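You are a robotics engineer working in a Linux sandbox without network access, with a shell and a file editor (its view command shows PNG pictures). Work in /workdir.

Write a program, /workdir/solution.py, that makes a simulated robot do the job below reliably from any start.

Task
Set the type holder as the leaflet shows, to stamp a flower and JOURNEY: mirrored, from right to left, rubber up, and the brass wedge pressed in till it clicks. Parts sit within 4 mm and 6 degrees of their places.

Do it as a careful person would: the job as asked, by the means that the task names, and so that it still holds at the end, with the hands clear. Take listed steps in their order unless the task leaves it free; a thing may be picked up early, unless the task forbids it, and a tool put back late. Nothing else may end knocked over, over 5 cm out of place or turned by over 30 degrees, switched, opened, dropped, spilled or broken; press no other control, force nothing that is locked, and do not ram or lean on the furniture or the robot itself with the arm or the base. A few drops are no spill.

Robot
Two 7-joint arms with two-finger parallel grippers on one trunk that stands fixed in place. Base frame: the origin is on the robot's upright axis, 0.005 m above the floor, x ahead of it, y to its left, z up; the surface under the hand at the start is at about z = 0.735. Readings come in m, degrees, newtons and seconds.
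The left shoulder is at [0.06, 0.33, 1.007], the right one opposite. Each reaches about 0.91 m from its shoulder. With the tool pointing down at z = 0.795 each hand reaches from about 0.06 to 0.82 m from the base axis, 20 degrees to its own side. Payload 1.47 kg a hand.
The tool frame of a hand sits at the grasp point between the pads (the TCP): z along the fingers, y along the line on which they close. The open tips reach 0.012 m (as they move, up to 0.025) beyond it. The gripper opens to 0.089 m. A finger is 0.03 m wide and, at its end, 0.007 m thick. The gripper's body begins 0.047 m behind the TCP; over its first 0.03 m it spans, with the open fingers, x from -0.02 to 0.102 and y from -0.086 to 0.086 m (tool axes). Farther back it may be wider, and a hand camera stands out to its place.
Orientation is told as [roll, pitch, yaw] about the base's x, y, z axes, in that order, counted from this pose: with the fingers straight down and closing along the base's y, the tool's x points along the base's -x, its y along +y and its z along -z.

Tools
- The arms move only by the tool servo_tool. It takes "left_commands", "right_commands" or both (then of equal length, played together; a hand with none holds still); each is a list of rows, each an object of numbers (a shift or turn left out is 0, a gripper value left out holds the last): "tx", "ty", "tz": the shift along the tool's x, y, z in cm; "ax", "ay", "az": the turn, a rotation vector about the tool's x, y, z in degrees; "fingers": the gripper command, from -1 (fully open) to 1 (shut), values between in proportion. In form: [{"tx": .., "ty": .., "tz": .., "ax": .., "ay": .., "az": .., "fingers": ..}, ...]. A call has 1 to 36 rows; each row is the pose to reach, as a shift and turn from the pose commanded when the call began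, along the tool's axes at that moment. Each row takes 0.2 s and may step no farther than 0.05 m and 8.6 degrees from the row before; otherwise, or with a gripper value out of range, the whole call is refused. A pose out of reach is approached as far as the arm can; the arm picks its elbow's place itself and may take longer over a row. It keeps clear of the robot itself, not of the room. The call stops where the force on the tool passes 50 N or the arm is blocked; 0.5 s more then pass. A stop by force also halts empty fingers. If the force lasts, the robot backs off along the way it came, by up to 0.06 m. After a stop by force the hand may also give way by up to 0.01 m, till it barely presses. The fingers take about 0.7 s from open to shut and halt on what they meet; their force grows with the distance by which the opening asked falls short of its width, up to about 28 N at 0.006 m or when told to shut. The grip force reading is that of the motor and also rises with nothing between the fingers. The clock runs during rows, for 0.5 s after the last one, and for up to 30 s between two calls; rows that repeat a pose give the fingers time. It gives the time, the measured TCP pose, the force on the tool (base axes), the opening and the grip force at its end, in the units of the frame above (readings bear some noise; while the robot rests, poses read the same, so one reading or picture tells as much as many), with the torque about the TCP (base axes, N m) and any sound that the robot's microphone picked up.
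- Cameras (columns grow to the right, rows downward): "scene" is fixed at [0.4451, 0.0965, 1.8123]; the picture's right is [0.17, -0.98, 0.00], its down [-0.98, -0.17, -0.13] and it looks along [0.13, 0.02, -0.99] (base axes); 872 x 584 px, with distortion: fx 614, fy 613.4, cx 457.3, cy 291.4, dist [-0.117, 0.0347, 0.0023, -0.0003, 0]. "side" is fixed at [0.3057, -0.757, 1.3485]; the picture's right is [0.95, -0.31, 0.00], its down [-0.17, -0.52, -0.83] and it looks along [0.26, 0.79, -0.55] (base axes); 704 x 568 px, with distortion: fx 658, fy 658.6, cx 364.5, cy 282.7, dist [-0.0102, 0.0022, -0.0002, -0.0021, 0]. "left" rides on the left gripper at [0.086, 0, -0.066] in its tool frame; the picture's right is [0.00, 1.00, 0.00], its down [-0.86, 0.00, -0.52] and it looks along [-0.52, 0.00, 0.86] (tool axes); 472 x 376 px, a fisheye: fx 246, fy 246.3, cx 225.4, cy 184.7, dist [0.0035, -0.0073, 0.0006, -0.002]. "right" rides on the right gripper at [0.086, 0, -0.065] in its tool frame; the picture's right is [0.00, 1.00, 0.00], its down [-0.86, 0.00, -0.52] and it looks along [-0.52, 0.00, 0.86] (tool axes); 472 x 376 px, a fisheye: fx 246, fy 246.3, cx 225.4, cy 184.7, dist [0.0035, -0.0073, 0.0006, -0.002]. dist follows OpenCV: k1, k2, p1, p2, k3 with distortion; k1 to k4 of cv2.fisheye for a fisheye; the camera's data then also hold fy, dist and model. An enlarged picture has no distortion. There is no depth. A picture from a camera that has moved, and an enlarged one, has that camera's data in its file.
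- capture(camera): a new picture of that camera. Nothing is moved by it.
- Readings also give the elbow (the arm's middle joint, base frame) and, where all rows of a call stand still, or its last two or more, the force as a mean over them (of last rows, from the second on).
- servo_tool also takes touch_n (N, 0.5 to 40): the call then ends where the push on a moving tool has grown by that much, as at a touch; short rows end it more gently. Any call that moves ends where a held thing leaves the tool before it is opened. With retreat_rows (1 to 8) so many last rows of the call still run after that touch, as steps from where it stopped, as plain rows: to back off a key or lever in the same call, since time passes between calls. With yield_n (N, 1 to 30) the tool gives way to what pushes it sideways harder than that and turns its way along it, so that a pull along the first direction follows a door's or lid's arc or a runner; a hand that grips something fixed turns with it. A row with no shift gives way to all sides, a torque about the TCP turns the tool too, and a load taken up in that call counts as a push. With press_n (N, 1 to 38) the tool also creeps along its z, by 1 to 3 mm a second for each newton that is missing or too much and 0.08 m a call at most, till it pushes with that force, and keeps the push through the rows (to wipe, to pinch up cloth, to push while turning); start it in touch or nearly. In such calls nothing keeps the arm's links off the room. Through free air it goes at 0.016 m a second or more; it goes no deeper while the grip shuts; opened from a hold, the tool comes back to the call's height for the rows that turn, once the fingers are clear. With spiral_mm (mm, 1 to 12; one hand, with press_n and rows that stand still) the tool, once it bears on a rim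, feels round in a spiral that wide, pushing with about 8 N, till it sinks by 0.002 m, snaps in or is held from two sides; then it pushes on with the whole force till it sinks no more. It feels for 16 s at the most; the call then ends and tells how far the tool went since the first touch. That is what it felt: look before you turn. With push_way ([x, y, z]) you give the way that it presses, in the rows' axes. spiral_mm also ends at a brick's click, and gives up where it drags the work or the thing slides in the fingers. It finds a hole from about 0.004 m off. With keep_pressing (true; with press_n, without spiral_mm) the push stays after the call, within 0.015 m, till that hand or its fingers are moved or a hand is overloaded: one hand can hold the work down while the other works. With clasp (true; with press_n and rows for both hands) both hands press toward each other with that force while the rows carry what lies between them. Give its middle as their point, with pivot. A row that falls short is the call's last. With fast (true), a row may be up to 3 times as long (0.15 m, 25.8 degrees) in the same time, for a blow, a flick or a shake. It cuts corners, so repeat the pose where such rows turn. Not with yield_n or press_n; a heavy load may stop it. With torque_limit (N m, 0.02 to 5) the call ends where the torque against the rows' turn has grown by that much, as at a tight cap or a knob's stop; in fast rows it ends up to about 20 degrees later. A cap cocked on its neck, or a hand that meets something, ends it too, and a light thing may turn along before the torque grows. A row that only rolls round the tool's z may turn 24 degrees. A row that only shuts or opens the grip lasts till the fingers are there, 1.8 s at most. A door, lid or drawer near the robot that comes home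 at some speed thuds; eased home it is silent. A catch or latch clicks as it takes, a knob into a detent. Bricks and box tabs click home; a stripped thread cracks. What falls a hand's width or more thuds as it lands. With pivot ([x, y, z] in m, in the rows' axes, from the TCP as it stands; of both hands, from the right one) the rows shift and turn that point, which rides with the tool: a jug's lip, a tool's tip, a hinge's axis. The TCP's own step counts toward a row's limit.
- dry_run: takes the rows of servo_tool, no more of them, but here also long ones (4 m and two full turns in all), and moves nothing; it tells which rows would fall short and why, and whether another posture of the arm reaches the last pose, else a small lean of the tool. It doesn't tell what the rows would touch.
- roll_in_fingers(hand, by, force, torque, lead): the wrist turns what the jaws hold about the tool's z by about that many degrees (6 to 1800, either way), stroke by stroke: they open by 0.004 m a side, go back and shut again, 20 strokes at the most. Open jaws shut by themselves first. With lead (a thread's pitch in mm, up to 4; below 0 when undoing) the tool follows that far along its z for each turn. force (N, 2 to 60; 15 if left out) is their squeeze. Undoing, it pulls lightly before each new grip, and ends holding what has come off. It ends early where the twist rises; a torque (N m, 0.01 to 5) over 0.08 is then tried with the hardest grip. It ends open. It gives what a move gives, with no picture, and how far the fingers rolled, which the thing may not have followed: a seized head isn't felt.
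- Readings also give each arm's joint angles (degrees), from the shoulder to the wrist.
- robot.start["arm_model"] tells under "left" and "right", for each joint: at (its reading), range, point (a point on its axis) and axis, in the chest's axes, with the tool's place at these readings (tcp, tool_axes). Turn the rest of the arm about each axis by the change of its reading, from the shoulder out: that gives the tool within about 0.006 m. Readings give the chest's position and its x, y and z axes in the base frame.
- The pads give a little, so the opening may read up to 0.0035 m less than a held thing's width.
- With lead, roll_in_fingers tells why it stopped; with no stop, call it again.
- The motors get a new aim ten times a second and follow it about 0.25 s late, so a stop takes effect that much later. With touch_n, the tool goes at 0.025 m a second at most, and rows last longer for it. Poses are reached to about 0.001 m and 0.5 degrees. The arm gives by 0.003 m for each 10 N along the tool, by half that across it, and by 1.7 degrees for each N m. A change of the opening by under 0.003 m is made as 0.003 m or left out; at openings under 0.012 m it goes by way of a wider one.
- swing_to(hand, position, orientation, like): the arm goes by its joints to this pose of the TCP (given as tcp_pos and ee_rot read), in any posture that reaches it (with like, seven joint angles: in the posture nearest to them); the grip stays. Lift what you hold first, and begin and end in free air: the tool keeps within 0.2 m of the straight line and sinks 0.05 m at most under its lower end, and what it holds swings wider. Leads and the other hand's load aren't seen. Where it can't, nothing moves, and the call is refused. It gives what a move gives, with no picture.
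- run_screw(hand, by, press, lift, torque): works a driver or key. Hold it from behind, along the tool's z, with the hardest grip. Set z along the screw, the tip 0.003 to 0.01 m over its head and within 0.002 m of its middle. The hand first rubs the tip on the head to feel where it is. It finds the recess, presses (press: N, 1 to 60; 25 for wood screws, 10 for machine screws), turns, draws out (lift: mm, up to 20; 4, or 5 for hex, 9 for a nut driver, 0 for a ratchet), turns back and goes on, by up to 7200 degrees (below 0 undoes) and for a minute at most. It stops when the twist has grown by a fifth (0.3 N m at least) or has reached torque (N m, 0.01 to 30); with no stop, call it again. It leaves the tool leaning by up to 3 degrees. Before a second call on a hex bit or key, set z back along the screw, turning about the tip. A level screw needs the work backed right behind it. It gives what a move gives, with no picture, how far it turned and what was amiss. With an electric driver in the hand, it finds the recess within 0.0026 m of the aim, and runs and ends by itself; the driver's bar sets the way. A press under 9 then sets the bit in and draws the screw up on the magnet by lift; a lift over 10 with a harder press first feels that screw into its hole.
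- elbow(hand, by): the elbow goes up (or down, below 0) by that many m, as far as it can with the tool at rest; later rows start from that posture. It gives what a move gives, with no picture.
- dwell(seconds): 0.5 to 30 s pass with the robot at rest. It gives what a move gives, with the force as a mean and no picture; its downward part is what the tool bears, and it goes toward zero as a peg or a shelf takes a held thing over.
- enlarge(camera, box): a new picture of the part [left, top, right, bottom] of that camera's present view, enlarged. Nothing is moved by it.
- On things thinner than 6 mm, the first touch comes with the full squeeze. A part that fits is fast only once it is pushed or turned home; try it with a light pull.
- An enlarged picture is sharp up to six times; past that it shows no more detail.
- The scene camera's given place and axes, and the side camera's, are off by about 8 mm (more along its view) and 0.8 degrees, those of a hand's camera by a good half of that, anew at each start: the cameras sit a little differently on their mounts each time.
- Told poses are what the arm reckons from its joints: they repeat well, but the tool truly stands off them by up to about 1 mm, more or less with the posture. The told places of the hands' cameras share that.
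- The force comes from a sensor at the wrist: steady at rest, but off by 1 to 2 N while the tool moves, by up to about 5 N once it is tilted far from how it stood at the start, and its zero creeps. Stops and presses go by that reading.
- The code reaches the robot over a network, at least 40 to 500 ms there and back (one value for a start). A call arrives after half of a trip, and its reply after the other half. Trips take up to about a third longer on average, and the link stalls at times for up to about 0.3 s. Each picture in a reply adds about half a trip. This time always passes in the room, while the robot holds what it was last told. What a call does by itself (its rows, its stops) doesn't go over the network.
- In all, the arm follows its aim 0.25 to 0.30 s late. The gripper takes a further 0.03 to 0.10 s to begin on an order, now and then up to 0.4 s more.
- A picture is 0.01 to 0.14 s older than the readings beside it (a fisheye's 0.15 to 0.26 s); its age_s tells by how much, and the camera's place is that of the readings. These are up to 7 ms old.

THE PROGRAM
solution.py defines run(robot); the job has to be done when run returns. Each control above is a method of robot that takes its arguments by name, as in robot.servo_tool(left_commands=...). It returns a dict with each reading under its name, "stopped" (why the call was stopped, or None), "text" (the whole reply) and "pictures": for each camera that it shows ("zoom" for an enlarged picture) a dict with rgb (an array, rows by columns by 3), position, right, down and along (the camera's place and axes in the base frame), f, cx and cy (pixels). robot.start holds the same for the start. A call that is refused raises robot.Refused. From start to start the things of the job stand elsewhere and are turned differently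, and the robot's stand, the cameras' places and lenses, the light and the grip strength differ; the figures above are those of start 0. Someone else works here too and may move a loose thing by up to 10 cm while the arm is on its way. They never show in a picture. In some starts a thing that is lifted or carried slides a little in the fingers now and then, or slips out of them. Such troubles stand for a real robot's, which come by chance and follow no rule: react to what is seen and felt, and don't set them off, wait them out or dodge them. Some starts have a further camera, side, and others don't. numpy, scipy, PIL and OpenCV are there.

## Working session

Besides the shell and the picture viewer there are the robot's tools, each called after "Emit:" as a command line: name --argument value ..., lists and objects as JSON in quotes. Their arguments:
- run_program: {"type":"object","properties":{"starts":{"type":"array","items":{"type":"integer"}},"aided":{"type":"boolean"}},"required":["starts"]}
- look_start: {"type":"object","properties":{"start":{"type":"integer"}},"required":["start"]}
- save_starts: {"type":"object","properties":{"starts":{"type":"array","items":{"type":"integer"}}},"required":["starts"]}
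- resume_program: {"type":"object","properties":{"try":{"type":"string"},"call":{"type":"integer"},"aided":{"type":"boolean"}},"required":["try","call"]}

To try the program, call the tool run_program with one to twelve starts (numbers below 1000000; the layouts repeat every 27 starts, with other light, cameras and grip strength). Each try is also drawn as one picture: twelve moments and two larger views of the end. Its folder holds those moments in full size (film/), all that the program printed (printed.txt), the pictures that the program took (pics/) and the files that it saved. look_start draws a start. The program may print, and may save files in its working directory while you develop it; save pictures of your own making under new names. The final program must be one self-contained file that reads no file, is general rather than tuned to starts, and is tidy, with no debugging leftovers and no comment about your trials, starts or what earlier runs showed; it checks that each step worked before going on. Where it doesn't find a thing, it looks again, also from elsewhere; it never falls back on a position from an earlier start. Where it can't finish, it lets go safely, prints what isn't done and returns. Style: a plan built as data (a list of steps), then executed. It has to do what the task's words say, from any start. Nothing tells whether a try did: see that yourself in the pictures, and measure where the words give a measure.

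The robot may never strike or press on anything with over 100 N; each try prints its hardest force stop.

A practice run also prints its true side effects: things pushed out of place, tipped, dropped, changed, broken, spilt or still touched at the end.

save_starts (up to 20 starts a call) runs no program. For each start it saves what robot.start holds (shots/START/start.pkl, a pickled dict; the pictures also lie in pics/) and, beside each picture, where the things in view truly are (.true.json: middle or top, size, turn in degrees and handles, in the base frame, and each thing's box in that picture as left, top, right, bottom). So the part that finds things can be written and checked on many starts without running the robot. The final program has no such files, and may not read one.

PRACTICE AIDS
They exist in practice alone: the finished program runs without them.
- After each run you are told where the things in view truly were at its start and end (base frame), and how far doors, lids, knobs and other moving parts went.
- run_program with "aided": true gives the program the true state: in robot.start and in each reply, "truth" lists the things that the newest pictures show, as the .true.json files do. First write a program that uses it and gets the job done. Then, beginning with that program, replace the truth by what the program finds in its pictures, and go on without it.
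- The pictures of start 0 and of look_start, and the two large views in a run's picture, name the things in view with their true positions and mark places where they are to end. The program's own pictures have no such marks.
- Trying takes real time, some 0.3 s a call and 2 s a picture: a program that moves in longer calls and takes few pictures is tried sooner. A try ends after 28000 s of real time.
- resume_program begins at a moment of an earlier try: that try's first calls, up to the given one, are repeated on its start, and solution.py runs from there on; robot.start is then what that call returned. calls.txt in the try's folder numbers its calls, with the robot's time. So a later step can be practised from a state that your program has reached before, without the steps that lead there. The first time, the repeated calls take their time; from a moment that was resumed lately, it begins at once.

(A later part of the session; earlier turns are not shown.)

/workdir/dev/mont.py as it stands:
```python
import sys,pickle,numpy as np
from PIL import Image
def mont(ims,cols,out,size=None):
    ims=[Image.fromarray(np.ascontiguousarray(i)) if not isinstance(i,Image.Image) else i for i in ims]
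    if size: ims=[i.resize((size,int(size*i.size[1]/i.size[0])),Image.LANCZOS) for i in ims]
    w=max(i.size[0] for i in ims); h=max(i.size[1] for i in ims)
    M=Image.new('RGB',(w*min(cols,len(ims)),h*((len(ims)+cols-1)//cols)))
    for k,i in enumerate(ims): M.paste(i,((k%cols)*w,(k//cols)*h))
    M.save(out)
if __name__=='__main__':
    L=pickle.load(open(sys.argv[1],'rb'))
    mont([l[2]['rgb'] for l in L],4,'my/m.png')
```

```bash
cd /workdir && cat src/c_finding.py
```

```text
# ------------------------------------------------------------------------------------------------
# Finding things
# ------------------------------------------------------------------------------------------------

def best_match(image, template, margin):
    """The best correlation with the template's figure and a margin round it, and how far off-centre it is."""
    x, y, width, height = cv2.boundingRect(np.uint8(template > 0.05))
    low = np.maximum([x - margin, y - margin], 0)
    figure = template[low[1]:y + height + margin, low[0]:x + width + margin]
    _, score, _, place = cv2.minMaxLoc(cv2.matchTemplate(image, figure, cv2.TM_CCOEFF_NORMED))
    return score, place - low - np.subtract(image.shape[::-1], template.shape[::-1]) / 2


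def paint(canvas, polygons, value):
    """Fill polygons given in pixels from the canvas's middle."""
    middle = (np.array(canvas.shape[::-1]) - 1) / 2
    return cv2.fillPoly(canvas, [np.round((p + middle) * 16).astype(np.int32) for p in polygons], value, shift=4)


def hull(points):
    return cv2.convexHull(np.float32(points))[:, 0]


def within(points, point):
    return cv2.pointPolygonTest(hull(points), (float(point[0]), float(point[1])), False) > 0


def cast(points, eye, z):
    """Where the lines of sight through the points meet the level z (x and y)."""
    return eye[:2] + (points - eye)[:, :2] * (z - eye[2]) / (points - eye)[:, 2:]


def match_holder(view, near, reach, headings, sizes, step):
    """The pose (within `reach` of a point of the table) and size at which the holder best suits the picture."""
    grid = level_grid(near, reach + 0.18, reach + 0.18, step)
    image = np.clip(view.sample("warm", grid), 0, 0.6) * view.shows(grid)
    matches = []
    for heading, size in itertools.product(headings, sizes):
        pose, template = shift(*near) @ turn("z", heading), np.zeros([2 * round(0.18 / step) + 1] * 2, np.float32)
        for box in HOLDER_IN_CLEATS:
            paint(template, [hull((cast(carry(pose, box * size * MM), view.eye, near[2]) - near[:2]) / step)], 1)
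        score, offset = best_match(image, template, margin=round(0.015 / step))
        matches.append((score, shift(*step * offset) @ pose, size))
    score, pose, size = max(matches, key=lambda match: match[0])
    if score < 0.55:
        raise Trouble("the type holder was not found")
    return pose, size


def brass_end_first(view, pose):
    """The holder's pose, turned so that the end with the yellow stop is at -x."""
    def yellowness(end):
        log = view.sample("colour", carry(pose, level_grid([0.091 * end, 0, HOLDER_HEIGHT * MM], 0.003, 0.006, MM)))
        return np.median(log[..., 1] - log[..., 2] + 0.5 * log[..., 1])
    return pose if yellowness(-1) > yellowness(1) else pose @ turn("z", 180)


def leaflet_points(view, table):
    """Points on the leaflet, which leans back from its front edge, and on the gaps under its sides."""
    step, grid = 0.004, level_grid([0.8, 0.0, table], 0.32, 0.7, 0.004)
    light = view.sample("colour", grid).mean(axis=2)
    paper = (view.sample("warm", grid) > 0.25) | (light > np.percentile(light, 30) + 0.6)
    paper = cv2.morphologyEx(np.uint8(paper & view.shows(grid)), cv2.MORPH_OPEN, np.ones((13, 13), np.uint8))
    edges = []
    for contour in cv2.findContours(paper, cv2.RETR_EXTERNAL, cv2.CHAIN_APPROX_SIMPLE)[0]:
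        polygon = cv2.approxPolyDP(contour, 2.5, True)[:, 0] * step + grid[0, 0, :2]
        edges += [(a, b) for a, b in zip(polygon, np.roll(polygon, -1, axis=0))
                  if 0.25 < b[1] - a[1] < 0.6 and abs(b[0] - a[0]) < 0.2]
    if not edges:
        return np.zeros((0, 3))
    a, b = min(edges, key=lambda edge: edge[0][0] + edge[1][0])
    length, heights = np.linalg.norm(b - a) / 2 + 0.01, np.arange(0, 0.3, 0.012)
    face = [(x, -LEAFLET_LEAN * z, z) for x in np.arange(-length, length, 0.012) for z in heights]
    sides = [(x, -y, z) for x in (-length, length) for z in heights for y in np.arange(LEAFLET_LEAN * z, 0.2, 0.012)]
    return carry(shift(*(a + b) / 2, table) @ turn("z", bearing(b - a)), face + sides)


def table_map(view, bench):
    """Where things of a part's size lie on the mat, and the freest spots that both arms reach."""
    step = 0.002
    grid = level_grid([0.58, -0.08, bench.table + 0.014], 0.36, 0.6, step)
    warm = cv2.GaussianBlur(view.sample("warm", grid), (0, 0), 0.7)
    holder = np.zeros(warm.shape, np.uint8)
    for box in bench.holder_boxes() + [bench.box(PARTS[name], pose) for name, pose in bench.poses.items()
                                       if not bench.is_on_table(PARTS[name])]:
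        paint(holder, [hull((cast(box, view.eye, grid[0, 0, 2]) - grid.mean(axis=(0, 1))[:2]) / step)], 1)
    things = np.uint8((warm > 0.4) & view.shows(grid) & (cv2.dilate(holder, np.ones((5, 5), np.uint8)) == 0))
    _, labels, sizes, _ = cv2.connectedComponentsWithStats(cv2.morphologyEx(things, cv2.MORPH_OPEN, np.ones((3, 3))))
    small = (labels > 0) & (sizes[labels, cv2.CC_STAT_AREA] * step ** 2 < 0.004)
    fill = cv2.GaussianBlur(np.float32(small), (0, 0), 0.006 / step)
    blobs = []
    while fill.max() > 0.5:
        peak = grid[np.unravel_index(fill.argmax(), fill.shape)]
        fill[np.linalg.norm(grid - peak, axis=2) < 0.018] = 0
        if not len(bench.leaflet) or not within(cast(bench.leaflet, view.eye, peak[2]), peak):
            blobs.append(peak)
    room = cv2.distanceTransform(np.uint8((warm < 0.3) & view.shows(grid) & (holder == 0)), cv2.DIST_L2, 3) * step
    room = np.minimum(room, 0.085) - 0.1 * np.linalg.norm(grid[..., :2] - MEETING_POINT, axis=2)
    spots = []
    for _ in range(6):
        spots.append(grid[np.unravel_index(room.argmax(), room.shape)])
        room[np.linalg.norm(grid - spots[-1], axis=2) < 0.07] = -1
    return blobs, spots


def top_points(box, spacing):
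    """A grid of points on the top of a level box, given by its corners."""
    a, *others = box[np.argsort(-box[:, 2])[:4]]
    u, v = sorted((other - a for other in others), key=np.linalg.norm)[:2]
    shares = [np.linspace(0, 1, int(np.linalg.norm(side) / spacing) + 2) for side in (u, v)]
    return np.array([a + s * u + t * v for s, t in itertools.product(*shares)])


def is_upright(pose):
    return pose[2, 2] > 0.9


@dataclass
class Sighting:
    """A part's pose as fitted to pictures, and which of its edge points bear it out."""
    pose: np.ndarray
    borne_out: np.ndarray

    @property
    def share(self):
        return self.borne_out.sum() / max(len(self.borne_out), 30)

    @property
    def evidence(self):
        return int(self.borne_out.sum() - (~self.borne_out).sum())


@dataclass
class Bench:
    """What is known of the table: its height, the kit's size against nominal, and where things are."""
    table: float
    scale: float = 1.0
    holder: np.ndarray = None
    leaflet: np.ndarray = None
    free_spots: list = None
    poses: dict = field(default_factory=dict)

    @property
    def mm(self):
        return self.scale * MM

    def shape(self, pose):
        return pose @ np.diag([self.mm, self.mm, self.mm, 1.0])

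    def middle(self, part, pose):
        return carry(self.shape(pose), part.middle)

    def box(self, part, pose, margin=0.0):
        half = part.size / 2 + margin / self.mm
        return carry(self.shape(pose), corners(part.middle - half, part.middle + half))

    def holder_boxes(self):
        return [carry(self.shape(self.holder), box) for box in HOLDER_IN_CLEATS]

    def resting(self, part, face, where, heading):
        """The pose of the part lying on the table on that face, its middle over `where`."""
        height = np.abs(face[2, :3]) @ part.size / 2 * self.mm
        return shift(*where[:2], self.table + height) @ turn("z", heading) @ face @ shift(*-part.middle * self.mm)

    def turned(self, part, pose, motion):
        """The pose after a motion about the part's middle, given in the base's axes."""
        pivot = shift(*self.middle(part, pose))
        return pivot @ motion @ inverse(pivot) @ pose

    def place(self, part):
        return self.holder @ shift(PLACES[part.name] * self.mm, 0, FLOOR_HEIGHT * self.mm)

    def is_on_table(self, part):
        return self.box(part, self.poses[part.name])[:, 2].min() < self.table + 0.006

    def obstacles(self, part):
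        """Points on everything but this part."""
        boxes = [self.box(PARTS[name], pose) for name, pose in self.poses.items() if name != part.name]
        return np.vstack([self.leaflet] + [top_points(box, 0.003) for box in boxes + self.holder_boxes()])

    def match(self, part, view, poses, reach):
        """Of poses about one middle, the one that suits the picture best when shifted by up to `reach`."""
        middle = self.middle(part, poses[0])
        image = view.sample("red", level_grid(middle, reach + 0.032, reach + 0.032, MM))
        matches = []
        for pose in poses:
            shape, template = self.shape(pose), np.zeros((65, 65), np.float32)
            lines = [part.body] + [np.insert(line, 2, TYPE_HEIGHT - 1, axis=1) for line in part.glyph]
            body, *glyph = [(cast(carry(shape, line), view.eye, middle[2]) - middle[:2]) / MM for line in lines]
            paint(template, [hull(body)], 0.45)
            if glyph and unit(view.eye - middle) @ pose[:3, 2] > 0.1:
                paint(template, glyph, 1.0)
            score, offset = best_match(image, cv2.GaussianBlur(template, (0, 0), 0.7), margin=3)
            matches.append((score, shift(*offset * MM) @ pose))
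        return max(matches, key=lambda match: match[0])

    def refine(self, part, views, pose, height_doubt=0.3 * MM):
        """Fit the place and heading of a part that rests on the mat."""
        def moved(x):
            return self.turned(part, pose, nudge([*x[:3], 0, 0, x[3]]))
        x, borne_out = fit(views, lambda eye: all_edges(part, eye), lambda x: self.shape(moved(x)),
                           [3 * MM, 3 * MM, height_doubt, 6], (2.5, 1.5, 0.8, 0.5), 0.15)
        return Sighting(moved(x), borne_out)

    def gauge(self, part, view, pose, spread):
        """Fit an upright part by its top, wherever it is; `spread` is the doubt along and about its axes."""
        top = shift(z=part.size[2] * self.mm)
        sightings = []
        for offset in (0, -3, 3, -6, 6, -9, 9):
            start = pose @ top @ shift(x=offset * MM)
            x, borne_out = fit([view], lambda eye: top_edges(part, eye),
                               lambda x: self.shape(start @ nudge(x) @ inverse(top)), spread, (2.5, 1.5, 1, 0.6, 0.4), 0.12)
            sightings.append(Sighting(start @ nudge(x) @ inverse(top), borne_out))
            if sightings[-1].share > 0.85:
                break
        return max(sightings, key=lambda sighting: sighting.share)

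    def calibrate(self, views, doubt, scale_doubt):
        """Fit the holder's pose and size, and the fix that the views share, to pictures from all round."""
        start, scale, marks = self.holder, self.scale, np.array([[-90.0, 0, 0], [90.0, 0, 0]])
        headings, sizes = bearing(start[:3, 0]) + np.arange(-4, 5, 2), np.arange(0.85, 1.2, 0.03)
        matches = [match_holder(view, start[:3, 3], 0.04, headings, sizes, 2 * MM) for view in views]
        pixels = [view.project(carry(pose, marks * size * MM))[0] for view, (pose, size) in zip(views, matches)]

        def model(x):
            views[0].fix[:] = nudge(x[5:])
            self.holder, self.scale = start @ nudge([*x[:3], 0, 0, x[3]]), scale * (1 + x[4])
            return self.shape(self.holder)

        def misses(x):
            points = carry(model(x), marks)
            seen = [view.project(points) for view in views]
            return np.ravel([(at - mark) / density[:, None] for (at, density), mark in zip(seen, pixels)])

        spread = np.array([doubt] * 3 + [100 * doubt, scale_doubt] + [5 * MM, 5 * MM, 10 * MM] + [0.6] * 3)
        x = adjust(misses, adjust(misses, np.zeros(11), spread, 8 * MM, 30.0), spread, 1.5 * MM)
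        x, borne_out = fit(views, holder_edges, model, spread, (3, 3, 2, 1.5, 1, 1), 0.25, start=x)
        model(x)
        self.table = self.holder[2, 3]
        return borne_out.mean()
```

```bash
cd /workdir && cat src/d_arm.py src/e_grasps.py
```

```text
# ------------------------------------------------------------------------------------------------
# The arms
# ------------------------------------------------------------------------------------------------

DOWN = np.diag([-1.0, 1.0, -1.0, 1.0])
WIDE_OPEN = 0.089
WRIST_BEHIND, WRIST_ASIDE, WRIST_REACH = 0.247, 0.076, 0.638
PARK_HEIGHT, PARK_JOINTS = 0.95, [-40, -45, 0, 155, 0, 70, 0]


def tool_pose(position, heading, pitch=0.0):
    """The tool pointing down with its camera's side towards `heading`, then pitched camera-up."""
    return shift(*position) @ turn("z", heading + 180) @ DOWN @ turn("y", pitch)


def heading_of(tool):
    return bearing(tool[:3, 1]) + 90


def tip_length(opening):
    """How far the fingertips reach beyond the TCP."""
    return float(np.interp(opening, np.array([0, 11, 22, 33, 44, 67, 89]) * MM,
                           np.array([24.0, 24.8, 25.0, 24.4, 23.5, 19.0, 11.9]) * MM))


class Link:
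    """The robot's controls and its latest readings."""

    def __init__(self, robot):
        self.robot, self.readings = robot, robot.start

    def call(self, control, **arguments):
        try:
            reply = getattr(self.robot, control)(**arguments)
        except self.robot.Refused as refusal:
            raise Trouble(f"{control} was refused: {refusal}") from refusal
        if "left_tcp_pos" in reply:
            self.readings = reply
        return reply

    def zoom(self, camera, whole, points):
        """The enlarged part of the camera's whole view that holds the points."""
        rows, columns = whole.picture["rgb"].shape[:2]
        pixels = whole.project(points)[0]
        size = np.clip(pixels.max(axis=0) - pixels.min(axis=0), columns / 6, [columns, rows])
        low = np.clip((pixels.max(axis=0) + pixels.min(axis=0) - size) / 2, 0, [columns, rows] - size)
        box = [int(value) for value in (*low, *(low + size))]
        return View(self.call("enlarge", camera=camera, box=box)["pictures"]["zoom"], whole.fix, whole.tone)


class Arm:
    def __init__(self, link, hand):
        self.link, self.hand, self.side = link, hand, 1 if hand == "left" else -1
        start = link.robot.start
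        self.shoulder = np.add(start["chest position"], start["arm_model"][hand]["point"][0])
        self.camera = View(start["pictures"][hand], np.eye(4), None)
        self.mount = inverse(self.pose) @ self.camera.told
        self.home = tool_pose([0.26, 0.5 * self.side, PARK_HEIGHT], 40 * self.side)
        self.calibrated = False

    def reading(self, name):
        return np.array(self.link.readings[f"{self.hand}_{name}"], float)

    @property
    def pose(self):
        pose = shift(*self.reading("tcp_pos"))
        pose[:3, :3] = Rotation.from_euler("xyz", self.reading("ee_rot"), degrees=True).as_matrix()
        return pose @ DOWN

    @property
    def opening(self):
        return float(self.reading("finger_gap"))

    def outward(self, tool):
        """The bearing from the shoulder to the wrist."""
        return bearing(carry(tool, [0, 0, -WRIST_BEHIND]) - self.shoulder)

    def twist(self, tool):
        """The wrist's roll: zero with the camera's side outward; it cannot pass 180 degrees."""
        return wrap(heading_of(tool) - self.outward(tool))

    def stretch(self, tool):
        """How far the wrist is from the shoulder."""
        way = carry(tool, [0, 0, -WRIST_BEHIND]) - self.shoulder
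        return float(np.linalg.norm(way - WRIST_ASIDE * unit(way - tool[:3, 2] * (way @ tool[:3, 2]))))

    def reaches(self, *tools):
        return all(0.22 < self.stretch(tool) < WRIST_REACH and abs(self.twist(tool)) < 155 for tool in tools)

    def strain(self, tool):
        """A cost that grows towards the ends of the arm's range."""
        leaning_back = max(0.0, -tool[:2, 2] @ unit((tool[:3, 3] - self.shoulder)[:2]) - 0.5)
        return (self.twist(tool) / 120) ** 2 + max(0.0, self.stretch(tool) - 0.6) / 0.02 + 50 * leaning_back

    def waypoints(self, targets, stride):
        """Poses on straight lines through the targets, turning the way round that the wrist allows."""
        poses, start = [], self.pose
        roll = self.side * self.reading("joint angles")[6]
        twist = roll + wrap(self.twist(start) - roll)
        for end in targets:
            swing = self.twist(end) - twist + wrap(self.outward(end) - self.outward(start))
            if angle_between(start, end) < 20:
                swing = wrap(swing)
            tilt = Rotation.from_matrix((inverse(start) @ turn("z", -swing) @ end)[:3, :3]).as_rotvec(degrees=True)
            way = end[:3, 3] - start[:3, 3]
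            count = max(1, int(np.ceil(max(np.linalg.norm(way) / stride, np.hypot(swing, np.linalg.norm(tilt)) / 7.5))))
            for share in np.arange(1, count + 1) / count:
                pose = turn("z", share * swing) @ start @ nudge([0, 0, 0, *(share * tilt)])
                pose[:3, 3] = start[:3, 3] + share * way
                poses.append(pose)
            start, twist = end, self.twist(end)
        return poses

    def move(self, *targets, stride=0.04, opening=None, **stops):
        """Move through the targets. Returns the last reply; a stop ends the move."""
        poses = self.waypoints(targets, stride)
        grip = {} if opening is None else {"fingers": float(np.clip(1 - 2 * opening / WIDE_OPEN, -1, 1))}
        for first in range(0, len(poses), 20):
            rows = []
            for pose in poses[first:first + 20]:
                step = inverse(self.pose) @ pose
                values = [*(100 * step[:3, 3]), *Rotation.from_matrix(step[:3, :3]).as_rotvec(degrees=True)]
                rows.append(dict(zip(("tx", "ty", "tz", "ax", "ay", "az"), map(float, values)), **grip))
            reply = self.link.call("servo_tool", **{f"{self.hand}_commands": rows}, **stops)
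            if reply["stopped"]:
                break
        return reply

    def go(self, *targets, **options):
        """A move through free air, which has to arrive."""
        reply = self.move(*targets, **options)
        miss = np.linalg.norm(self.pose[:3, 3] - targets[-1][:3, 3])
        if miss > 0.012 or angle_between(self.pose, targets[-1]) > 4:
            raise Trouble(f"the {self.hand} hand fell {miss / MM:.0f} mm short ({reply['stopped']})")

    def grip(self, opening):
        self.move(self.pose, opening=opening)

    def park(self):
        """Rise, and swing out of the scene camera's sight into a plain posture with the elbow up."""
        if np.linalg.norm(self.pose[:3, 3] - self.home[:3, 3]) > 0.01:
            if self.pose[2, 3] < PARK_HEIGHT - 0.02:
                way = self.pose[:3, 3] + 0.3 * (self.shoulder - self.pose[:3, 3]) * [1, 1, 0]
                self.move(tool_pose([*way[:2], PARK_HEIGHT], heading_of(self.pose)), opening=WIDE_OPEN)
            self.link.call("swing_to", hand=self.hand, position=self.home[:3, 3].tolist(), like=PARK_JOINTS,
                           orientation=[0.0, 0.0, wrap(heading_of(self.home) + 180)])

    def look(self, points):
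        """A close picture of the points, once the arm has come to rest."""
        self.link.call("dwell", seconds=0.5)
        self.camera.told = self.pose @ self.mount
        return self.link.zoom(self.hand, self.camera, points)


# ------------------------------------------------------------------------------------------------
# Choosing grasps
# ------------------------------------------------------------------------------------------------

CARRY_HEIGHT = 0.052      # of a carried part's foot over the table: clear of the type in the holder
FINGER_WIDTH = 0.030
FINGER_INSET = 1.5 * MM   # the fingers stay this far from the face that meets the line already set
TIP_OVER = 80.0           # a part turned this far settles on its next face


def gripper_boxes(width, opening):
    """Low and high corners of the boxes that a hand fills while it shuts from `opening` to `width`."""
    tip, inner, outer = tip_length(width) / MM, width / 2 / MM, opening / 2 / MM
    finger = [(-15, inner, tip - 13, 15, outer + 7.5, tip), (-15, inner, tip - 45, 15, outer + 13, tip - 13),
              (-15, inner, -47, 15, outer + 25, tip - 45)]
    boxes = finger + [(x0, -y1, z0, x1, -y0, z1) for x0, y0, z0, x1, y1, z1 in finger]
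    boxes += [(-22, -70, -100, 22, 70, -47), (0, -25, -110, 102, 25, -47), (-65, -55, -320, 65, 55, -100)]
    return np.array(boxes).reshape(-1, 2, 3) * MM


def clearance(tool, boxes, obstacles, table):
    """The least distance from the hand to the obstacles and the table."""
    points = carry(inverse(tool), obstacles)[:, None]
    gaps = np.maximum(np.maximum(boxes[:, 0] - points, points - boxes[:, 1]), 0)
    lowest = tool[2, 3] + np.minimum(boxes[:, 0] * tool[2, :3], boxes[:, 1] * tool[2, :3]).sum(axis=1).min()
    return min(np.sqrt((gaps ** 2).sum(axis=2).min()), lowest - table)


@dataclass
class Move:
    """One way to take a part and put it somewhere."""
    arm: Arm
    part: Part
    grasp: np.ndarray     # the tool's pose in the part's frame
    width: float
    opening: float
    goal: np.ndarray      # the part's pose as it is let go
    outcome: np.ndarray   # its pose once it has settled
    cost: float
    seats: bool = False


def grasps(bench, part, heading, pitch, offsets, bites):
    """Grasps from above with the camera's side towards `heading`: (tool in the part's frame, width, cost)."""
    pose = bench.poses[part.name]
    extent = np.abs((turn("z", -heading) @ pose)[:3, :3]) @ part.size * bench.mm
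    width = float(np.abs((turn("z", -heading) @ pose)[1, :3]).round() @ part.size * bench.mm)
    for offset, bite in itertools.product(offsets, bites):
        tips = carry(shift(*bench.middle(part, pose)) @ turn("z", heading), [offset, 0, extent[2] / 2 - bite])
        tool = tool_pose(tips, heading, pitch) @ shift(z=-tip_length(width))
        yield inverse(pose) @ tool, width, 500 * (bites[0] - bite)


def side_headings(pose):
    """The bearings of a resting part's four upright faces."""
    level = pose[:3, np.argmin(np.abs(pose[2, :3]))]
    return bearing(level) + np.arange(4) * 90.0


def seating_moves(bench, part):
    """Straight into the holder. The fingers overhang only towards the brass end, where no type stands yet."""
    pose, full = bench.poses[part.name], min(12.0, FLOOR_HEIGHT + part.size[2] - HOLDER_HEIGHT - 2.5) * bench.mm
    overhang = FINGER_WIDTH / 2 + FINGER_INSET - part.size[0] / 2 * bench.mm
    for alike, side in itertools.product(part.alike, (-1, 1)):
        goal, heading = bench.place(part) @ turn("z", -alike), bearing(side * (pose @ turn("z", alike))[:3, 0])
        for grasp, width, cost in grasps(bench, part, heading, 0, [-side * overhang], [full, 7 * MM]):
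            yield grasp, width, goal, goal, cost


def tipping_moves(bench, part):
    """A quarter turn about the fingers' closing line, which brings the part's top nearer to straight up."""
    pose = bench.poses[part.name]
    for heading in side_headings(pose):
        if turn("z", heading)[:3, 0] @ pose[:3, 2] > 0.9 or pose[2, 2] < -0.9:
            for pitch in (-20, -12):
                for grasp, width, cost in grasps(bench, part, heading, pitch, [6 * MM, 10 * MM], [12 * MM, 9 * MM, 7 * MM]):
                    for spot, way in itertools.product(bench.free_spots, (-90, 90)):
                        poses = [bench.turned(part, pose, turn("z", way) @ turn("y", -angle) @ turn("z", -heading))
                                 for angle in (TIP_OVER, 90)]
                        poses = [shift(*(spot - bench.middle(part, p))[:2], bench.table - bench.box(part, p)[:, 2].min()) @ p
                                 for p in poses]
                        yield grasp, width, *poses, cost + (pitch + 20) / 4


def shifting_moves(bench, part):
    """To a free spot, lying as it does now. The tool may lean to reach farther."""
    pose = bench.poses[part.name]
    spots = [spot for spot in bench.free_spots if np.linalg.norm((spot - pose[:3, 3])[:2]) > 0.04][:2]
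    for heading, pitch in itertools.product(side_headings(pose), (0, 15, 28, 40)):
        for grasp, width, cost in grasps(bench, part, heading, pitch, [0, -11 * MM, 11 * MM], [11 * MM, 6.5 * MM]):
            for spot, way in itertools.product(spots, (-90, 0, 90)):
                goal = bench.turned(part, pose, turn("z", way - heading))
                goal = shift(*(spot - bench.middle(part, goal))[:2], bench.table - bench.box(part, goal)[:, 2].min()) @ goal
                yield grasp, width, goal, goal, cost + pitch / 10 + 100 * abs(carry(inverse(grasp), part.middle * bench.mm)[0])


def choose_move(bench, arms, part):
    """The best move of the first kind that can be made without touching anything else."""
    pose, obstacles = bench.poses[part.name], bench.obstacles(part)
    for kind in (seating_moves if is_upright(pose) else tipping_moves, shifting_moves):
        moves = []
        for (grasp, width, goal, outcome, cost), arm in itertools.product(kind(bench, part), arms):
            ends = [pose @ grasp, goal @ grasp]
            if not arm.reaches(*ends, *(shift(z=CARRY_HEIGHT) @ end for end in ends)):
                continue
            cost += sum(arm.strain(end) for end in ends) + 3 * (not arm.calibrated)
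            cost += 5 * np.linalg.norm(goal[:2, 3] - MEETING_POINT)
            moves += [Move(arm, part, grasp, width, width + play, goal, outcome, cost + extra, kind is seating_moves)
                      for play, extra in ((0.014, 0), (0.007, 2))]
        best = None
        for move in sorted(moves, key=lambda move: move.cost):
            if best and best.cost < move.cost:
                break
            room = clearance(pose @ move.grasp, gripper_boxes(move.width, move.opening), obstacles, bench.table)
            if room > 1.2 * MM and (move.seats or clearance(move.goal @ move.grasp, gripper_boxes(
                    move.width, move.opening), obstacles, bench.table) > 2 * MM):
                move.cost += max(0.0, 5 - room / MM)
                best = move if not best or move.cost < best.cost else best
        if best:
            return best
    raise Trouble(f"no hand can get at the {part.name}")
```

```bash
cd /workdir && cat src/f_job.py dev/lib.py dev/log.py dev/rec.py dev/build.py
```

```text
# ------------------------------------------------------------------------------------------------
# The job
# ------------------------------------------------------------------------------------------------

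# Views of the holder for calibration: wrist roll, pitch, distance, and the point looked at along it.
CALIBRATION_VIEWS = [(0, 0, 0.22, 0.0), (-120, 0, 0.08, 0.04), (-65, 25, 0.08, -0.04), (-40, 0, 0.08, -0.04),
                     (0, 30, 0.20, 0.0), (65, 25, 0.08, 0.04), (120, 0, 0.08, -0.04), (100, 0, 0.20, 0.0)]
IN_HAND_DOUBT = [4 * MM, 1.5 * MM, 4 * MM, 0.3, 5, 1.0]
ENTRY_GAP = 1.3 * MM      # from the neighbour, while a part goes down beside it
TOUCH = 3.0


class Job:
    def __init__(self, robot):
        self.link = Link(robot)
        self.arms = [Arm(self.link, "right"), Arm(self.link, "left")]
        self.bench = Bench(TABLE_HEIGHT)
        self.scene_fix = np.eye(4)
        self.unsure = set()   # parts that don't stand glyph up and were only seen from afar
        self.held = None

    # Looking ------------------------------------------------------------------------------------

    def overview(self):
        self.park()
        picture = self.link.call("capture", camera="scene")["pictures"]["scene"]
        return View(picture, self.scene_fix, mat_tone(picture, level_grid([0.55, 0, self.bench.table], 0.2, 0.35, 0.004)))

    def look_from(self, arm, point, heading, pitch, distance, points, drawn_back=0.1):
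        """A picture with the tool aimed at a point, drawn back towards the shoulder if need be, or None."""
        aimed = tool_pose(point, heading, pitch) @ shift(z=-distance)
        for way in np.arange(0, drawn_back, 0.01):
            tool = shift(*way * unit((arm.shoulder - point) * [1, 1, 0])) @ aimed
            if arm.reaches(tool) and self.clears_leaflet(tool):
                self.travel(arm, tool, opening=WIDE_OPEN)
                return arm.look(points)
        return None

    def clears_leaflet(self, tool):
        obstacles = np.vstack([self.bench.leaflet, np.zeros(3)])
        return clearance(tool, gripper_boxes(WIDE_OPEN, WIDE_OPEN), obstacles, self.bench.table) > 0.015

    def calibrate(self, arm):
        """Find the hand camera's true place from views of the holder. The first arm also measures the holder."""
        bench, first = self.bench, not any(other.calibrated for other in self.arms)
        outward, box = bearing(bench.holder[:3, 3] - arm.shoulder), np.vstack(bench.holder_boxes())
        box += (box - box.mean(axis=0)) * 0.2
        arm.camera.fix[:] = np.eye(4)
        views = [self.look_from(arm, carry(bench.holder, [along, 0, 0.012]), outward + roll, pitch, distance, box)
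                 for roll, pitch, distance, along in CALIBRATION_VIEWS]
        views = [view for view in views if view]
        grid = level_grid(bench.holder[:3, 3], 0.12, 0.15, 0.004)
        arm.camera.tone = np.median([mat_tone(view.picture, grid) for view in views], axis=0)
        measured = replace(bench)
        share = measured.calibrate([View(view.picture, view.fix, arm.camera.tone) for view in views],
                                   *((0.02, 0.03) if first else (1 * MM, 0.002)))
        log("calib", arm.hand, len(views), share, measured.holder[:3, 3], bearing(measured.holder[:3, 0]), measured.scale, arm.camera.fix[:3, 3] / MM)
        if share < 0.6:
            raise Trouble(f"the holder's edges were not clear to the {arm.hand} camera")
        if first:
            self.bench = measured
        arm.calibrated = True

    def measure_holder(self):
        """Find the holder from afar, measure it with a hand camera, and correct the scene camera by it."""
        view, bench = self.overview(), self.bench
        rough, _ = match_holder(view, np.array([0.58, 0, bench.table]), 0.3, range(0, 180, 3), (0.97, 1.04), 3 * MM)
        bench.holder, bench.leaflet = brass_end_first(view, rough), leaflet_points(view, bench.table)
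        self.calibrate(min(self.arms, key=lambda arm: np.linalg.norm(arm.shoulder - rough[:3, 3])))
        view, bench = self.overview(), self.bench
        close = self.link.zoom("scene", view, carry(bench.holder, corners([-0.15, -0.07, 0], [0.15, 0.07, 0])))
        share = replace(bench).calibrate([close], 1e-5, 1e-5)
        log("scene", share, self.scene_fix[:3, 3] / MM)
        if share < 0.5:
            raise Trouble("the holder's edges were not clear to the scene camera")
        bench.holder, bench.leaflet = brass_end_first(close, bench.holder), leaflet_points(view, bench.table)

    def survey(self):
        """Bring the places of the loose parts up to date from the scene camera."""
        view, bench = self.overview(), self.bench
        blobs, bench.free_spots = table_map(view, bench)
        for part in [PARTS[name] for name in bench.poses if bench.is_on_table(PARTS[name])]:
            gaps = [np.linalg.norm((blob - bench.middle(part, bench.poses[part.name]))[:2]) for blob in blobs]
            if gaps and min(gaps) < 0.009:
                del blobs[int(np.argmin(gaps))]
            else:
                del bench.poses[part.name]
        missing = [part for name, part in PARTS.items() if name not in bench.poses]
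        close_ups, seen = [], []
        for blob in blobs if missing else []:
            around = blob + corners([-0.035, -0.035, 0], [0.035, 0.035, 0])
            close = next((close for close in close_ups if close.shows(around).all()), None)
            close_ups.append(close or self.link.zoom("scene", view, around))
            seen.append((blob, close_ups[-1]))
        for faces, needed in ((FACES[:1], 0.7), (FACES, 0.5)):
            found = []
            for part, (blob, close) in itertools.product(missing, seen):
                for face in faces if part.glyph or len(faces) > 1 else []:
                    poses = [bench.resting(part, face, blob, heading) for heading in range(0, 360, 10)]
                    score, pose = bench.match(part, close, poses, 0.01)
                    if score > 0.65:
                        sighting = bench.refine(part, [close], pose, 1.5 * MM)
                        found += [(sighting.share + score, part, face, sighting.pose)] * int(sighting.share > needed)
            for score, part, face, pose in sorted(found, key=lambda entry: -entry[0]):
                middle = bench.middle(part, pose)
                others = [(blob, close) for blob, close in seen if np.linalg.norm((blob - middle)[:2]) > 0.014]
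                if part.name not in bench.poses and len(others) < len(seen):
                    bench.poses[part.name] = bench.resting(part, face, middle, bearing((pose @ inverse(face))[:3, 0]))
                    log("survey", part.name, round(score, 2), middle, round(bearing(pose[:3, 0])), round(pose[2, 2]))
                    seen = others
                    (self.unsure.discard if len(faces) == 1 else self.unsure.add)(part.name)
            missing = [part for part in missing if part.name not in bench.poses]

    def examine(self, part):
        """Tell how a part lies, from close views of its sides."""
        bench, pose = self.bench, self.bench.poses[part.name]
        middle = bench.middle(part, pose)
        arm = min(self.arms, key=lambda arm: np.linalg.norm(arm.shoulder - middle) + 0.1 * (not arm.calibrated))
        if not arm.calibrated:
            self.calibrate(arm)
        headings = sorted(side_headings(pose), key=lambda heading: wrap(heading - bearing(middle - arm.shoulder)))
        views = [self.look_from(arm, middle + 0.02 * turn("z", heading)[:3, 0], heading, 0, 0.075,
                                bench.box(part, pose, 0.012)) for heading in headings]
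        views = [view for view in views if view]
        if not views:
            raise Trouble(f"no camera can be brought to the {part.name}")
        middle = np.mean([bench.middle(part, bench.match(part, view, [pose], 0.012)[1]) for view in views], axis=0)
        sightings = [bench.refine(part, views, bench.resting(part, face, middle, heading))
                     for face in FACES for heading in headings]
        best = max(sightings, key=lambda sighting: sighting.evidence)
        log("examine", part.name, len(views), best.share, sorted([s.evidence for s in sightings])[::-1][:8], bench.middle(part, best.pose), best.pose[:3, 2])
        if best.share < 0.55:
            del bench.poses[part.name]
            raise Trouble(f"the {part.name} was not where the scene camera showed it")
        bench.poses[part.name] = best.pose
        self.unsure.discard(part.name)

    def relocate(self, arm, part):
        """Measure a part from where the hand is; it is forgotten if it is no longer there."""
        bench, pose = self.bench, self.bench.poses[part.name]
        view = arm.look(bench.box(part, pose, 0.012))
        if bench.is_on_table(part):
            poses = [bench.turned(part, pose, turn("z", angle)) for angle in (0, -6, 6, -12, 12)]
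            sighting = bench.refine(part, [view], bench.match(part, view, poses, 0.012)[1])
        else:
            sighting = bench.gauge(part, view, pose, [4 * MM, 1.5 * MM, 2 * MM, 2, 2, 2])
        log("relocate", part.name, round(sighting.share, 2), (sighting.pose - pose)[:3, 3] / MM, angle_between(sighting.pose, pose))
        if sighting.share < 0.6:
            del bench.poses[part.name]
            raise Trouble(f"the {part.name} is not where it was expected")
        bench.poses[part.name] = sighting.pose

    # Moving -------------------------------------------------------------------------------------

    def park(self):
        for arm in self.arms:
            arm.park()

    def travel(self, arm, target, **options):
        """Go through the free air over the parts, turning only where the leaflet is far enough."""
        for other in self.arms:
            if other is not arm:
                other.park()
        front = np.min(self.bench.leaflet[:, 0], initial=np.inf) - 0.05
        ends = [shift(x=front - end[0, 3]) @ end for end in (arm.pose, target) if end[0, 3] > front]
        arm.go(*ends, target, **options)
        self.check_hold()

    def check_hold(self):
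        if self.held and self.held.arm.opening < self.held.width - 0.006:
            name, self.held = self.held.part.name, None
            raise Trouble(f"the {name} is not in the fingers")

    def pick(self, move):
        arm, part, bench = move.arm, move.part, self.bench
        self.travel(arm, shift(z=CARRY_HEIGHT) @ bench.poses[part.name] @ move.grasp, opening=move.opening)
        self.relocate(arm, part)
        tool = bench.poses[part.name] @ move.grasp
        if clearance(tool, gripper_boxes(move.width, move.opening), bench.obstacles(part), bench.table) < 0.5 * MM:
            raise Trouble(f"there is less room round the {part.name} than it seemed")
        arm.go(shift(z=0.03) @ tool)
        arm.go(shift(z=0.016) @ tool)
        if arm.move(tool, stride=0.004, touch_n=TOUCH)["stopped"] and arm.pose[2, 3] > tool[2, 3] + 2 * MM:
            raise Trouble(f"a finger met something beside the {part.name}")
        arm.grip(0.0)
        self.held, pose = move, bench.poses.pop(part.name)
        log("grip", part.name, arm.hand, arm.opening / MM, move.width / MM, (inverse(tool) @ arm.pose)[:3, 3] / MM, arm.reading("force"), arm.reading("joint angles"))
        move.grasp, move.origin = inverse(pose) @ arm.pose, pose
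        self.check_hold()
        arm.move(shift(z=0.004) @ arm.pose, shift(z=CARRY_HEIGHT) @ arm.pose, stride=0.02)
        self.check_hold()

    def release(self):
        move, self.held = self.held, None
        move.arm.grip(move.opening)
        move.arm.move(shift(z=0.02) @ move.arm.pose, shift(z=CARRY_HEIGHT) @ move.arm.pose, stride=0.02)

    def put_down(self, goal, outcome):
        move, arm = self.held, self.held.arm
        tool = goal @ move.grasp
        self.travel(arm, shift(z=CARRY_HEIGHT) @ tool)
        arm.move(shift(z=0.012) @ tool, stride=0.01, touch_n=2 * TOUCH)
        reply = arm.move(shift(z=-0.004) @ tool, stride=MM, touch_n=TOUCH)
        log("put", (arm.pose - tool)[:3, 3] / MM, reply["stopped"], arm.reading("force"), arm.reading("joint angles"))
        self.check_hold()
        self.release()
        self.bench.poses[move.part.name] = outcome

    def sight_holder(self, arm, view):
        """Correct the holder's pose by the stretch of it that shows in front of the fingers."""
        bench, start = self.bench, self.bench.holder
        to_tool = inverse(arm.pose) @ bench.shape(start)

        def edges_from(eye):
            return [edges.only(carry(to_tool, edges.points)[:, 0] > -0.01) for edges in holder_edges(eye)]

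        x, borne_out = fit([view], edges_from, lambda x: bench.shape(start @ nudge([x[0], x[1], 0, 0, 0, x[2]])),
                           [0.5 * MM, MM, 0.5], (1.5, 1, 0.6), 0.15)
        log("holder", x * [1e3, 1e3, 1], borne_out.sum(), len(borne_out))
        return start @ nudge([x[0], x[1], 0, 0, 0, x[2]]) if borne_out.sum() >= 15 else start

    def aim(self, move):
        """Measure the part in the fingers and the holder under it; gives the tool's pose that seats it."""
        arm, part, bench = move.arm, move.part, self.bench
        held = arm.pose @ inverse(move.grasp)
        ahead = carry(arm.pose, corners([0, -0.03, 0], [0.055, 0.03, 0])) * [1, 1, 0] + UP * (bench.table + 0.023)
        view = arm.look(np.vstack([bench.box(part, held, 0.004), ahead]))
        upright = inverse(move.goal) @ bench.place(part) * [[1, 1, 1, 0]] + np.diag([0, 0, 0, 1])
        sighting = bench.gauge(part, view, arm.pose @ inverse(move.grasp), IN_HAND_DOUBT)
        d = inverse(arm.pose @ inverse(move.grasp)) @ sighting.pose
        log("in hand", round(sighting.share, 2), d[:3, 3] / MM, Rotation.from_matrix(d[:3, :3]).as_rotvec(degrees=True))
        if sighting.share < 0.5:
            raise Trouble(f"the {part.name} does not show as it should in the fingers")
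        move.grasp = inverse(sighting.pose) @ arm.pose
        return self.sight_holder(arm, view) @ inverse(bench.holder) @ move.goal @ move.grasp

    def seat(self, move):
        arm, part, bench = move.arm, move.part, self.bench
        depth = (HOLDER_HEIGHT - FLOOR_HEIGHT) * bench.mm
        along = bench.holder[:3, 0]

        def over(tool, height, gap=ENTRY_GAP):
            return shift(*(height * UP - gap * along)) @ tool

        self.travel(arm, over(move.goal @ move.grasp, CARRY_HEIGHT - FLOOR_HEIGHT * bench.mm))
        tool = self.aim(move)
        def report(tag, reply):
            e = inverse(bench.holder)[:3, :3] @ (arm.pose @ inverse(move.grasp) - tool @ inverse(move.grasp))[:3, 3] / MM
            log("  ", tag, e, round(angle_between(arm.pose, tool), 2), "STOP" if reply["stopped"] else "", inverse(bench.holder)[:3, :3] @ arm.reading("force"), [l for l in reply["text"].splitlines() if "sound" in l or "click" in l])
        report("a", arm.move(over(tool, 0.033)))
        report("b", arm.move(over(tool, depth + 0.008), stride=0.003, touch_n=TOUCH))
        report("c", arm.move(over(tool, depth + 0.002), stride=0.002, touch_n=TOUCH))
        reply = arm.move(over(tool, depth - 0.004), stride=MM, touch_n=2 * TOUCH)
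        report("d", reply)
        if arm.pose[2, 3] > tool[2, 3] + depth - 0.002:
            raise Trouble(f"the {part.name} did not go into the channel")
        report("e", arm.move(over(tool, depth - 0.007, 0.0), stride=MM, touch_n=2 * TOUCH))
        report("f", arm.move(over(tool, -0.003, 0.0), stride=MM, touch_n=TOUCH))
        self.check_hold()
        bench.poses[part.name] = arm.pose @ inverse(move.grasp)
        self.release()
        self.relocate(arm, part)
        log("seated", part.name, (inverse(bench.place(part)) @ bench.poses[part.name])[:3, 3] / MM, angle_between(move.goal, bench.poses[part.name]))

    def set_part(self, name):
        part = PARTS[name]
        for _ in range(4):
            self.survey()
            if name not in self.bench.poses:
                raise Trouble(f"the {name} was not found")
            if name in self.unsure:
                self.examine(part)
            move = choose_move(self.bench, self.arms, part)
            log("move", name, move.arm.hand, move.seats, round(move.cost, 1), move.opening, move.goal[:3, 3])
            if not move.arm.calibrated:
                self.calibrate(move.arm)
            self.pick(move)
            if move.seats:
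                return self.seat(move)
            self.put_down(move.goal, move.outcome)
        raise Trouble(f"the {name} could not be brought to the holder")

    def press_wedge(self):
        bench = self.bench
        pose = bench.poses[WEDGE.name]
        top = carry(bench.shape(pose), UP * WEDGE.size[2])
        tips = top - bench.holder[:3, 0] * (FINGER_WIDTH / 2 + FINGER_INSET - WEDGE.size[0] / 2 * bench.mm)
        options = [(arm, tool_pose(tips + UP * tip_length(0), bearing(side * bench.holder[:3, 0]))) for arm in self.arms for side in (-1, 1)]
        arm, tool = min((option for option in options if option[0].reaches(option[1])), key=lambda o: o[0].strain(o[1]) + 3 * (not o[0].calibrated) + 5 * np.linalg.norm(o[0].pose[:3, 3] - tips))
        self.travel(arm, shift(z=0.04) @ tool, opening=0.0)
        arm.go(shift(z=0.008) @ tool)
        arm.move(shift(z=-0.012) @ tool, stride=MM, touch_n=TOUCH)
        log("touch", (arm.pose - tool)[:3, 3] / MM, arm.reading("force"), arm.opening)
        for force in (10, 20, 30, 38):
            reply = self.link.call("servo_tool", **{f"{arm.hand}_commands": [{}] * 10}, press_n=force)
            log("press", force, (arm.pose - tool)[:3, 3] / MM, arm.reading("force"), [l for l in reply["text"].splitlines() if not l.startswith(("left", "right", "chest", "time"))])
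            if "click" in reply["text"]:
                break
        arm.move(shift(z=CARRY_HEIGHT) @ tool)
        arm.grip(0.04)
        bench.poses[WEDGE.name] = bench.place(WEDGE)
        self.relocate(arm, WEDGE)

    def recover(self):
        if self.held:
            move = self.held
            move.arm.move(shift(z=self.bench.table + CARRY_HEIGHT - self.bench.box(move.part, move.arm.pose @ inverse(move.grasp))[:, 2].min()) @ move.arm.pose)
            self.put_down(move.origin, move.origin)
        for arm in self.arms:
            if arm.pose[2, 3] < self.bench.table + 0.085:
                arm.move(shift(z=self.bench.table + 0.09 - arm.pose[2, 3]) @ arm.pose)


@dataclass
class Step:
    text: str
    action: str
    arguments: tuple = ()
    tries: int = 4


PLAN = [Step("measure the holder", "measure_holder"),
        *(Step(f"set the {block.name} block", "set_part", (block.name,)) for block in BLOCKS),
        Step("set the wedge on its pin", "set_part", (WEDGE.name,)),
        Step("press the wedge in", "press_wedge", tries=1),
        Step("take the hands away", "park")]


def run(robot):
    job = Job(robot)
    for number, step in enumerate(PLAN):
        for _ in range(step.tries):
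            try:
                getattr(job, step.action)(*step.arguments)
                break
            except Trouble as trouble:
                print(f"{step.text}: {trouble}")
                job.recover()
        else:
            print("Not done: " + "; ".join(step.text for step in PLAN[number:]))
            return
    print("Done.")
import sys,glob,pickle,json,time
sys.path.insert(0,'/workdir/dev')
from mont import mont
exec(compile(''.join(open(f).read() for f in sorted(glob.glob('/workdir/src/*.py'))),'all_src','exec'))
np.set_printoptions(precision=4,suppress=True,linewidth=160)
def truth(n):
    T=json.load(open(glob.glob(f'/workdir/shots/{n%27}/pics/*scene*.true.json')[0]))['things']
    for f in glob.glob(f'/workdir/shots/{n%27}/pics/*.true.json'):
        T+=[t for t in json.load(open(f))['things'] if t['name'] not in [u['name'] for u in T]]
    def key(n): return 'flower' if 'flower' in n else 'wedge' if 'wedge' in n else n[7].upper() if n.startswith('letter') else 'holder' if 'holder' in n else n
    return {key(t['name']):t for t in T}
def draw(view,shape,groups,k=1,im=None,colour=(0,255,255)):
    im=cv2.resize(view.picture['rgb'],None,fx=k,fy=k) if im is None else im
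    for e in groups:
        if len(e.points):
            for u in view.project(carry(shape,e.points+e.outward*e.radius))[0]: cv2.circle(im,tuple(int(a) for a in (u+0.5)*k),1,colour,-1)
    return im
def recorded(pattern):
    out={}
    for f in sorted(glob.glob(f'/workdir/runs/{pattern}/calls.pkl')):
        out[int(f.split('start')[-1].split('/')[0])]=pickle.load(open(f,'rb'))
    return dict(sorted(out.items()))
def calib_data():
    D={}
    for n,L in {**recorded('009_*'),**recorded('010_*')}.items():
        d=dict(scene=None,zooms=[],right=[],left=[],start=L[0][2])
        for name,k,r in L:
            if name=='capture': d['scene']=r['pictures']['scene']
            if name=='enlarge': (d['zooms'] if k['camera']=='scene' else d[k['camera']]).append(r['pictures']['zoom'])
        D[n]=d
    return dict(sorted(D.items()))
def log(*a): print(*a)
np.set_printoptions(precision=2,suppress=True,linewidth=200)
_LOG=open('log.txt','w')
def log(*a):
    out=[]
    for v in a:
        if isinstance(v,np.ndarray) and v.shape==(3,) and 0.7<v[2]<0.9 and 0.2<v[0]<1 and abs(v[1])<0.7: v=np.array2string(v,precision=4)
        out.append(f'{v:.3f}' if isinstance(v,float) else str(v))
    _LOG.write(' '.join(out)+'\n'); _LOG.flush()
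_print=print
def print(*a): _print(*a); log('##',*a)
import pickle as _pickle, time as _time, traceback as _tb
class _Rec:
    def __init__(s,robot): s._r=robot; s.start=robot.start; s.Refused=robot.Refused; s.log=[('start',{},robot.start)]
    def __getattr__(s,name):
        def f(**k):
            try: r=getattr(s._r,name)(**k)
            except s._r.Refused as e:
                s.log.append((name,k,{'refused':str(e)})); raise
            s.log.append((name,k,r)); return r
        return f
    def note(s,*a): s.log.append(('note',{},a))
_run=run
def run(robot):
    r=_Rec(robot); t=_time.time()
    try: _run(r)
    except Exception: print(_tb.format_exc())
    finally:
        _pickle.dump(r.log,open('calls.pkl','wb')); print('calls',len(r.log),'real',round(_time.time()-t),'cpu',round(_time.process_time()))
"""build.py [devfile]: concatenate src/ into solution.py; with a dev file, append the recorder and that file."""
import sys,glob
text=''.join(open(f).read() for f in sorted(glob.glob('/workdir/src/*.py'))).rstrip('\n')+'\n'
if len(sys.argv)>1:
    text+='\n\n'+''.join(open(f).read()+'\n' for f in sys.argv[1:] if f!='rec')+open('/workdir/dev/rec.py').read()
open('/workdir/solution.py','w').write(text)
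```

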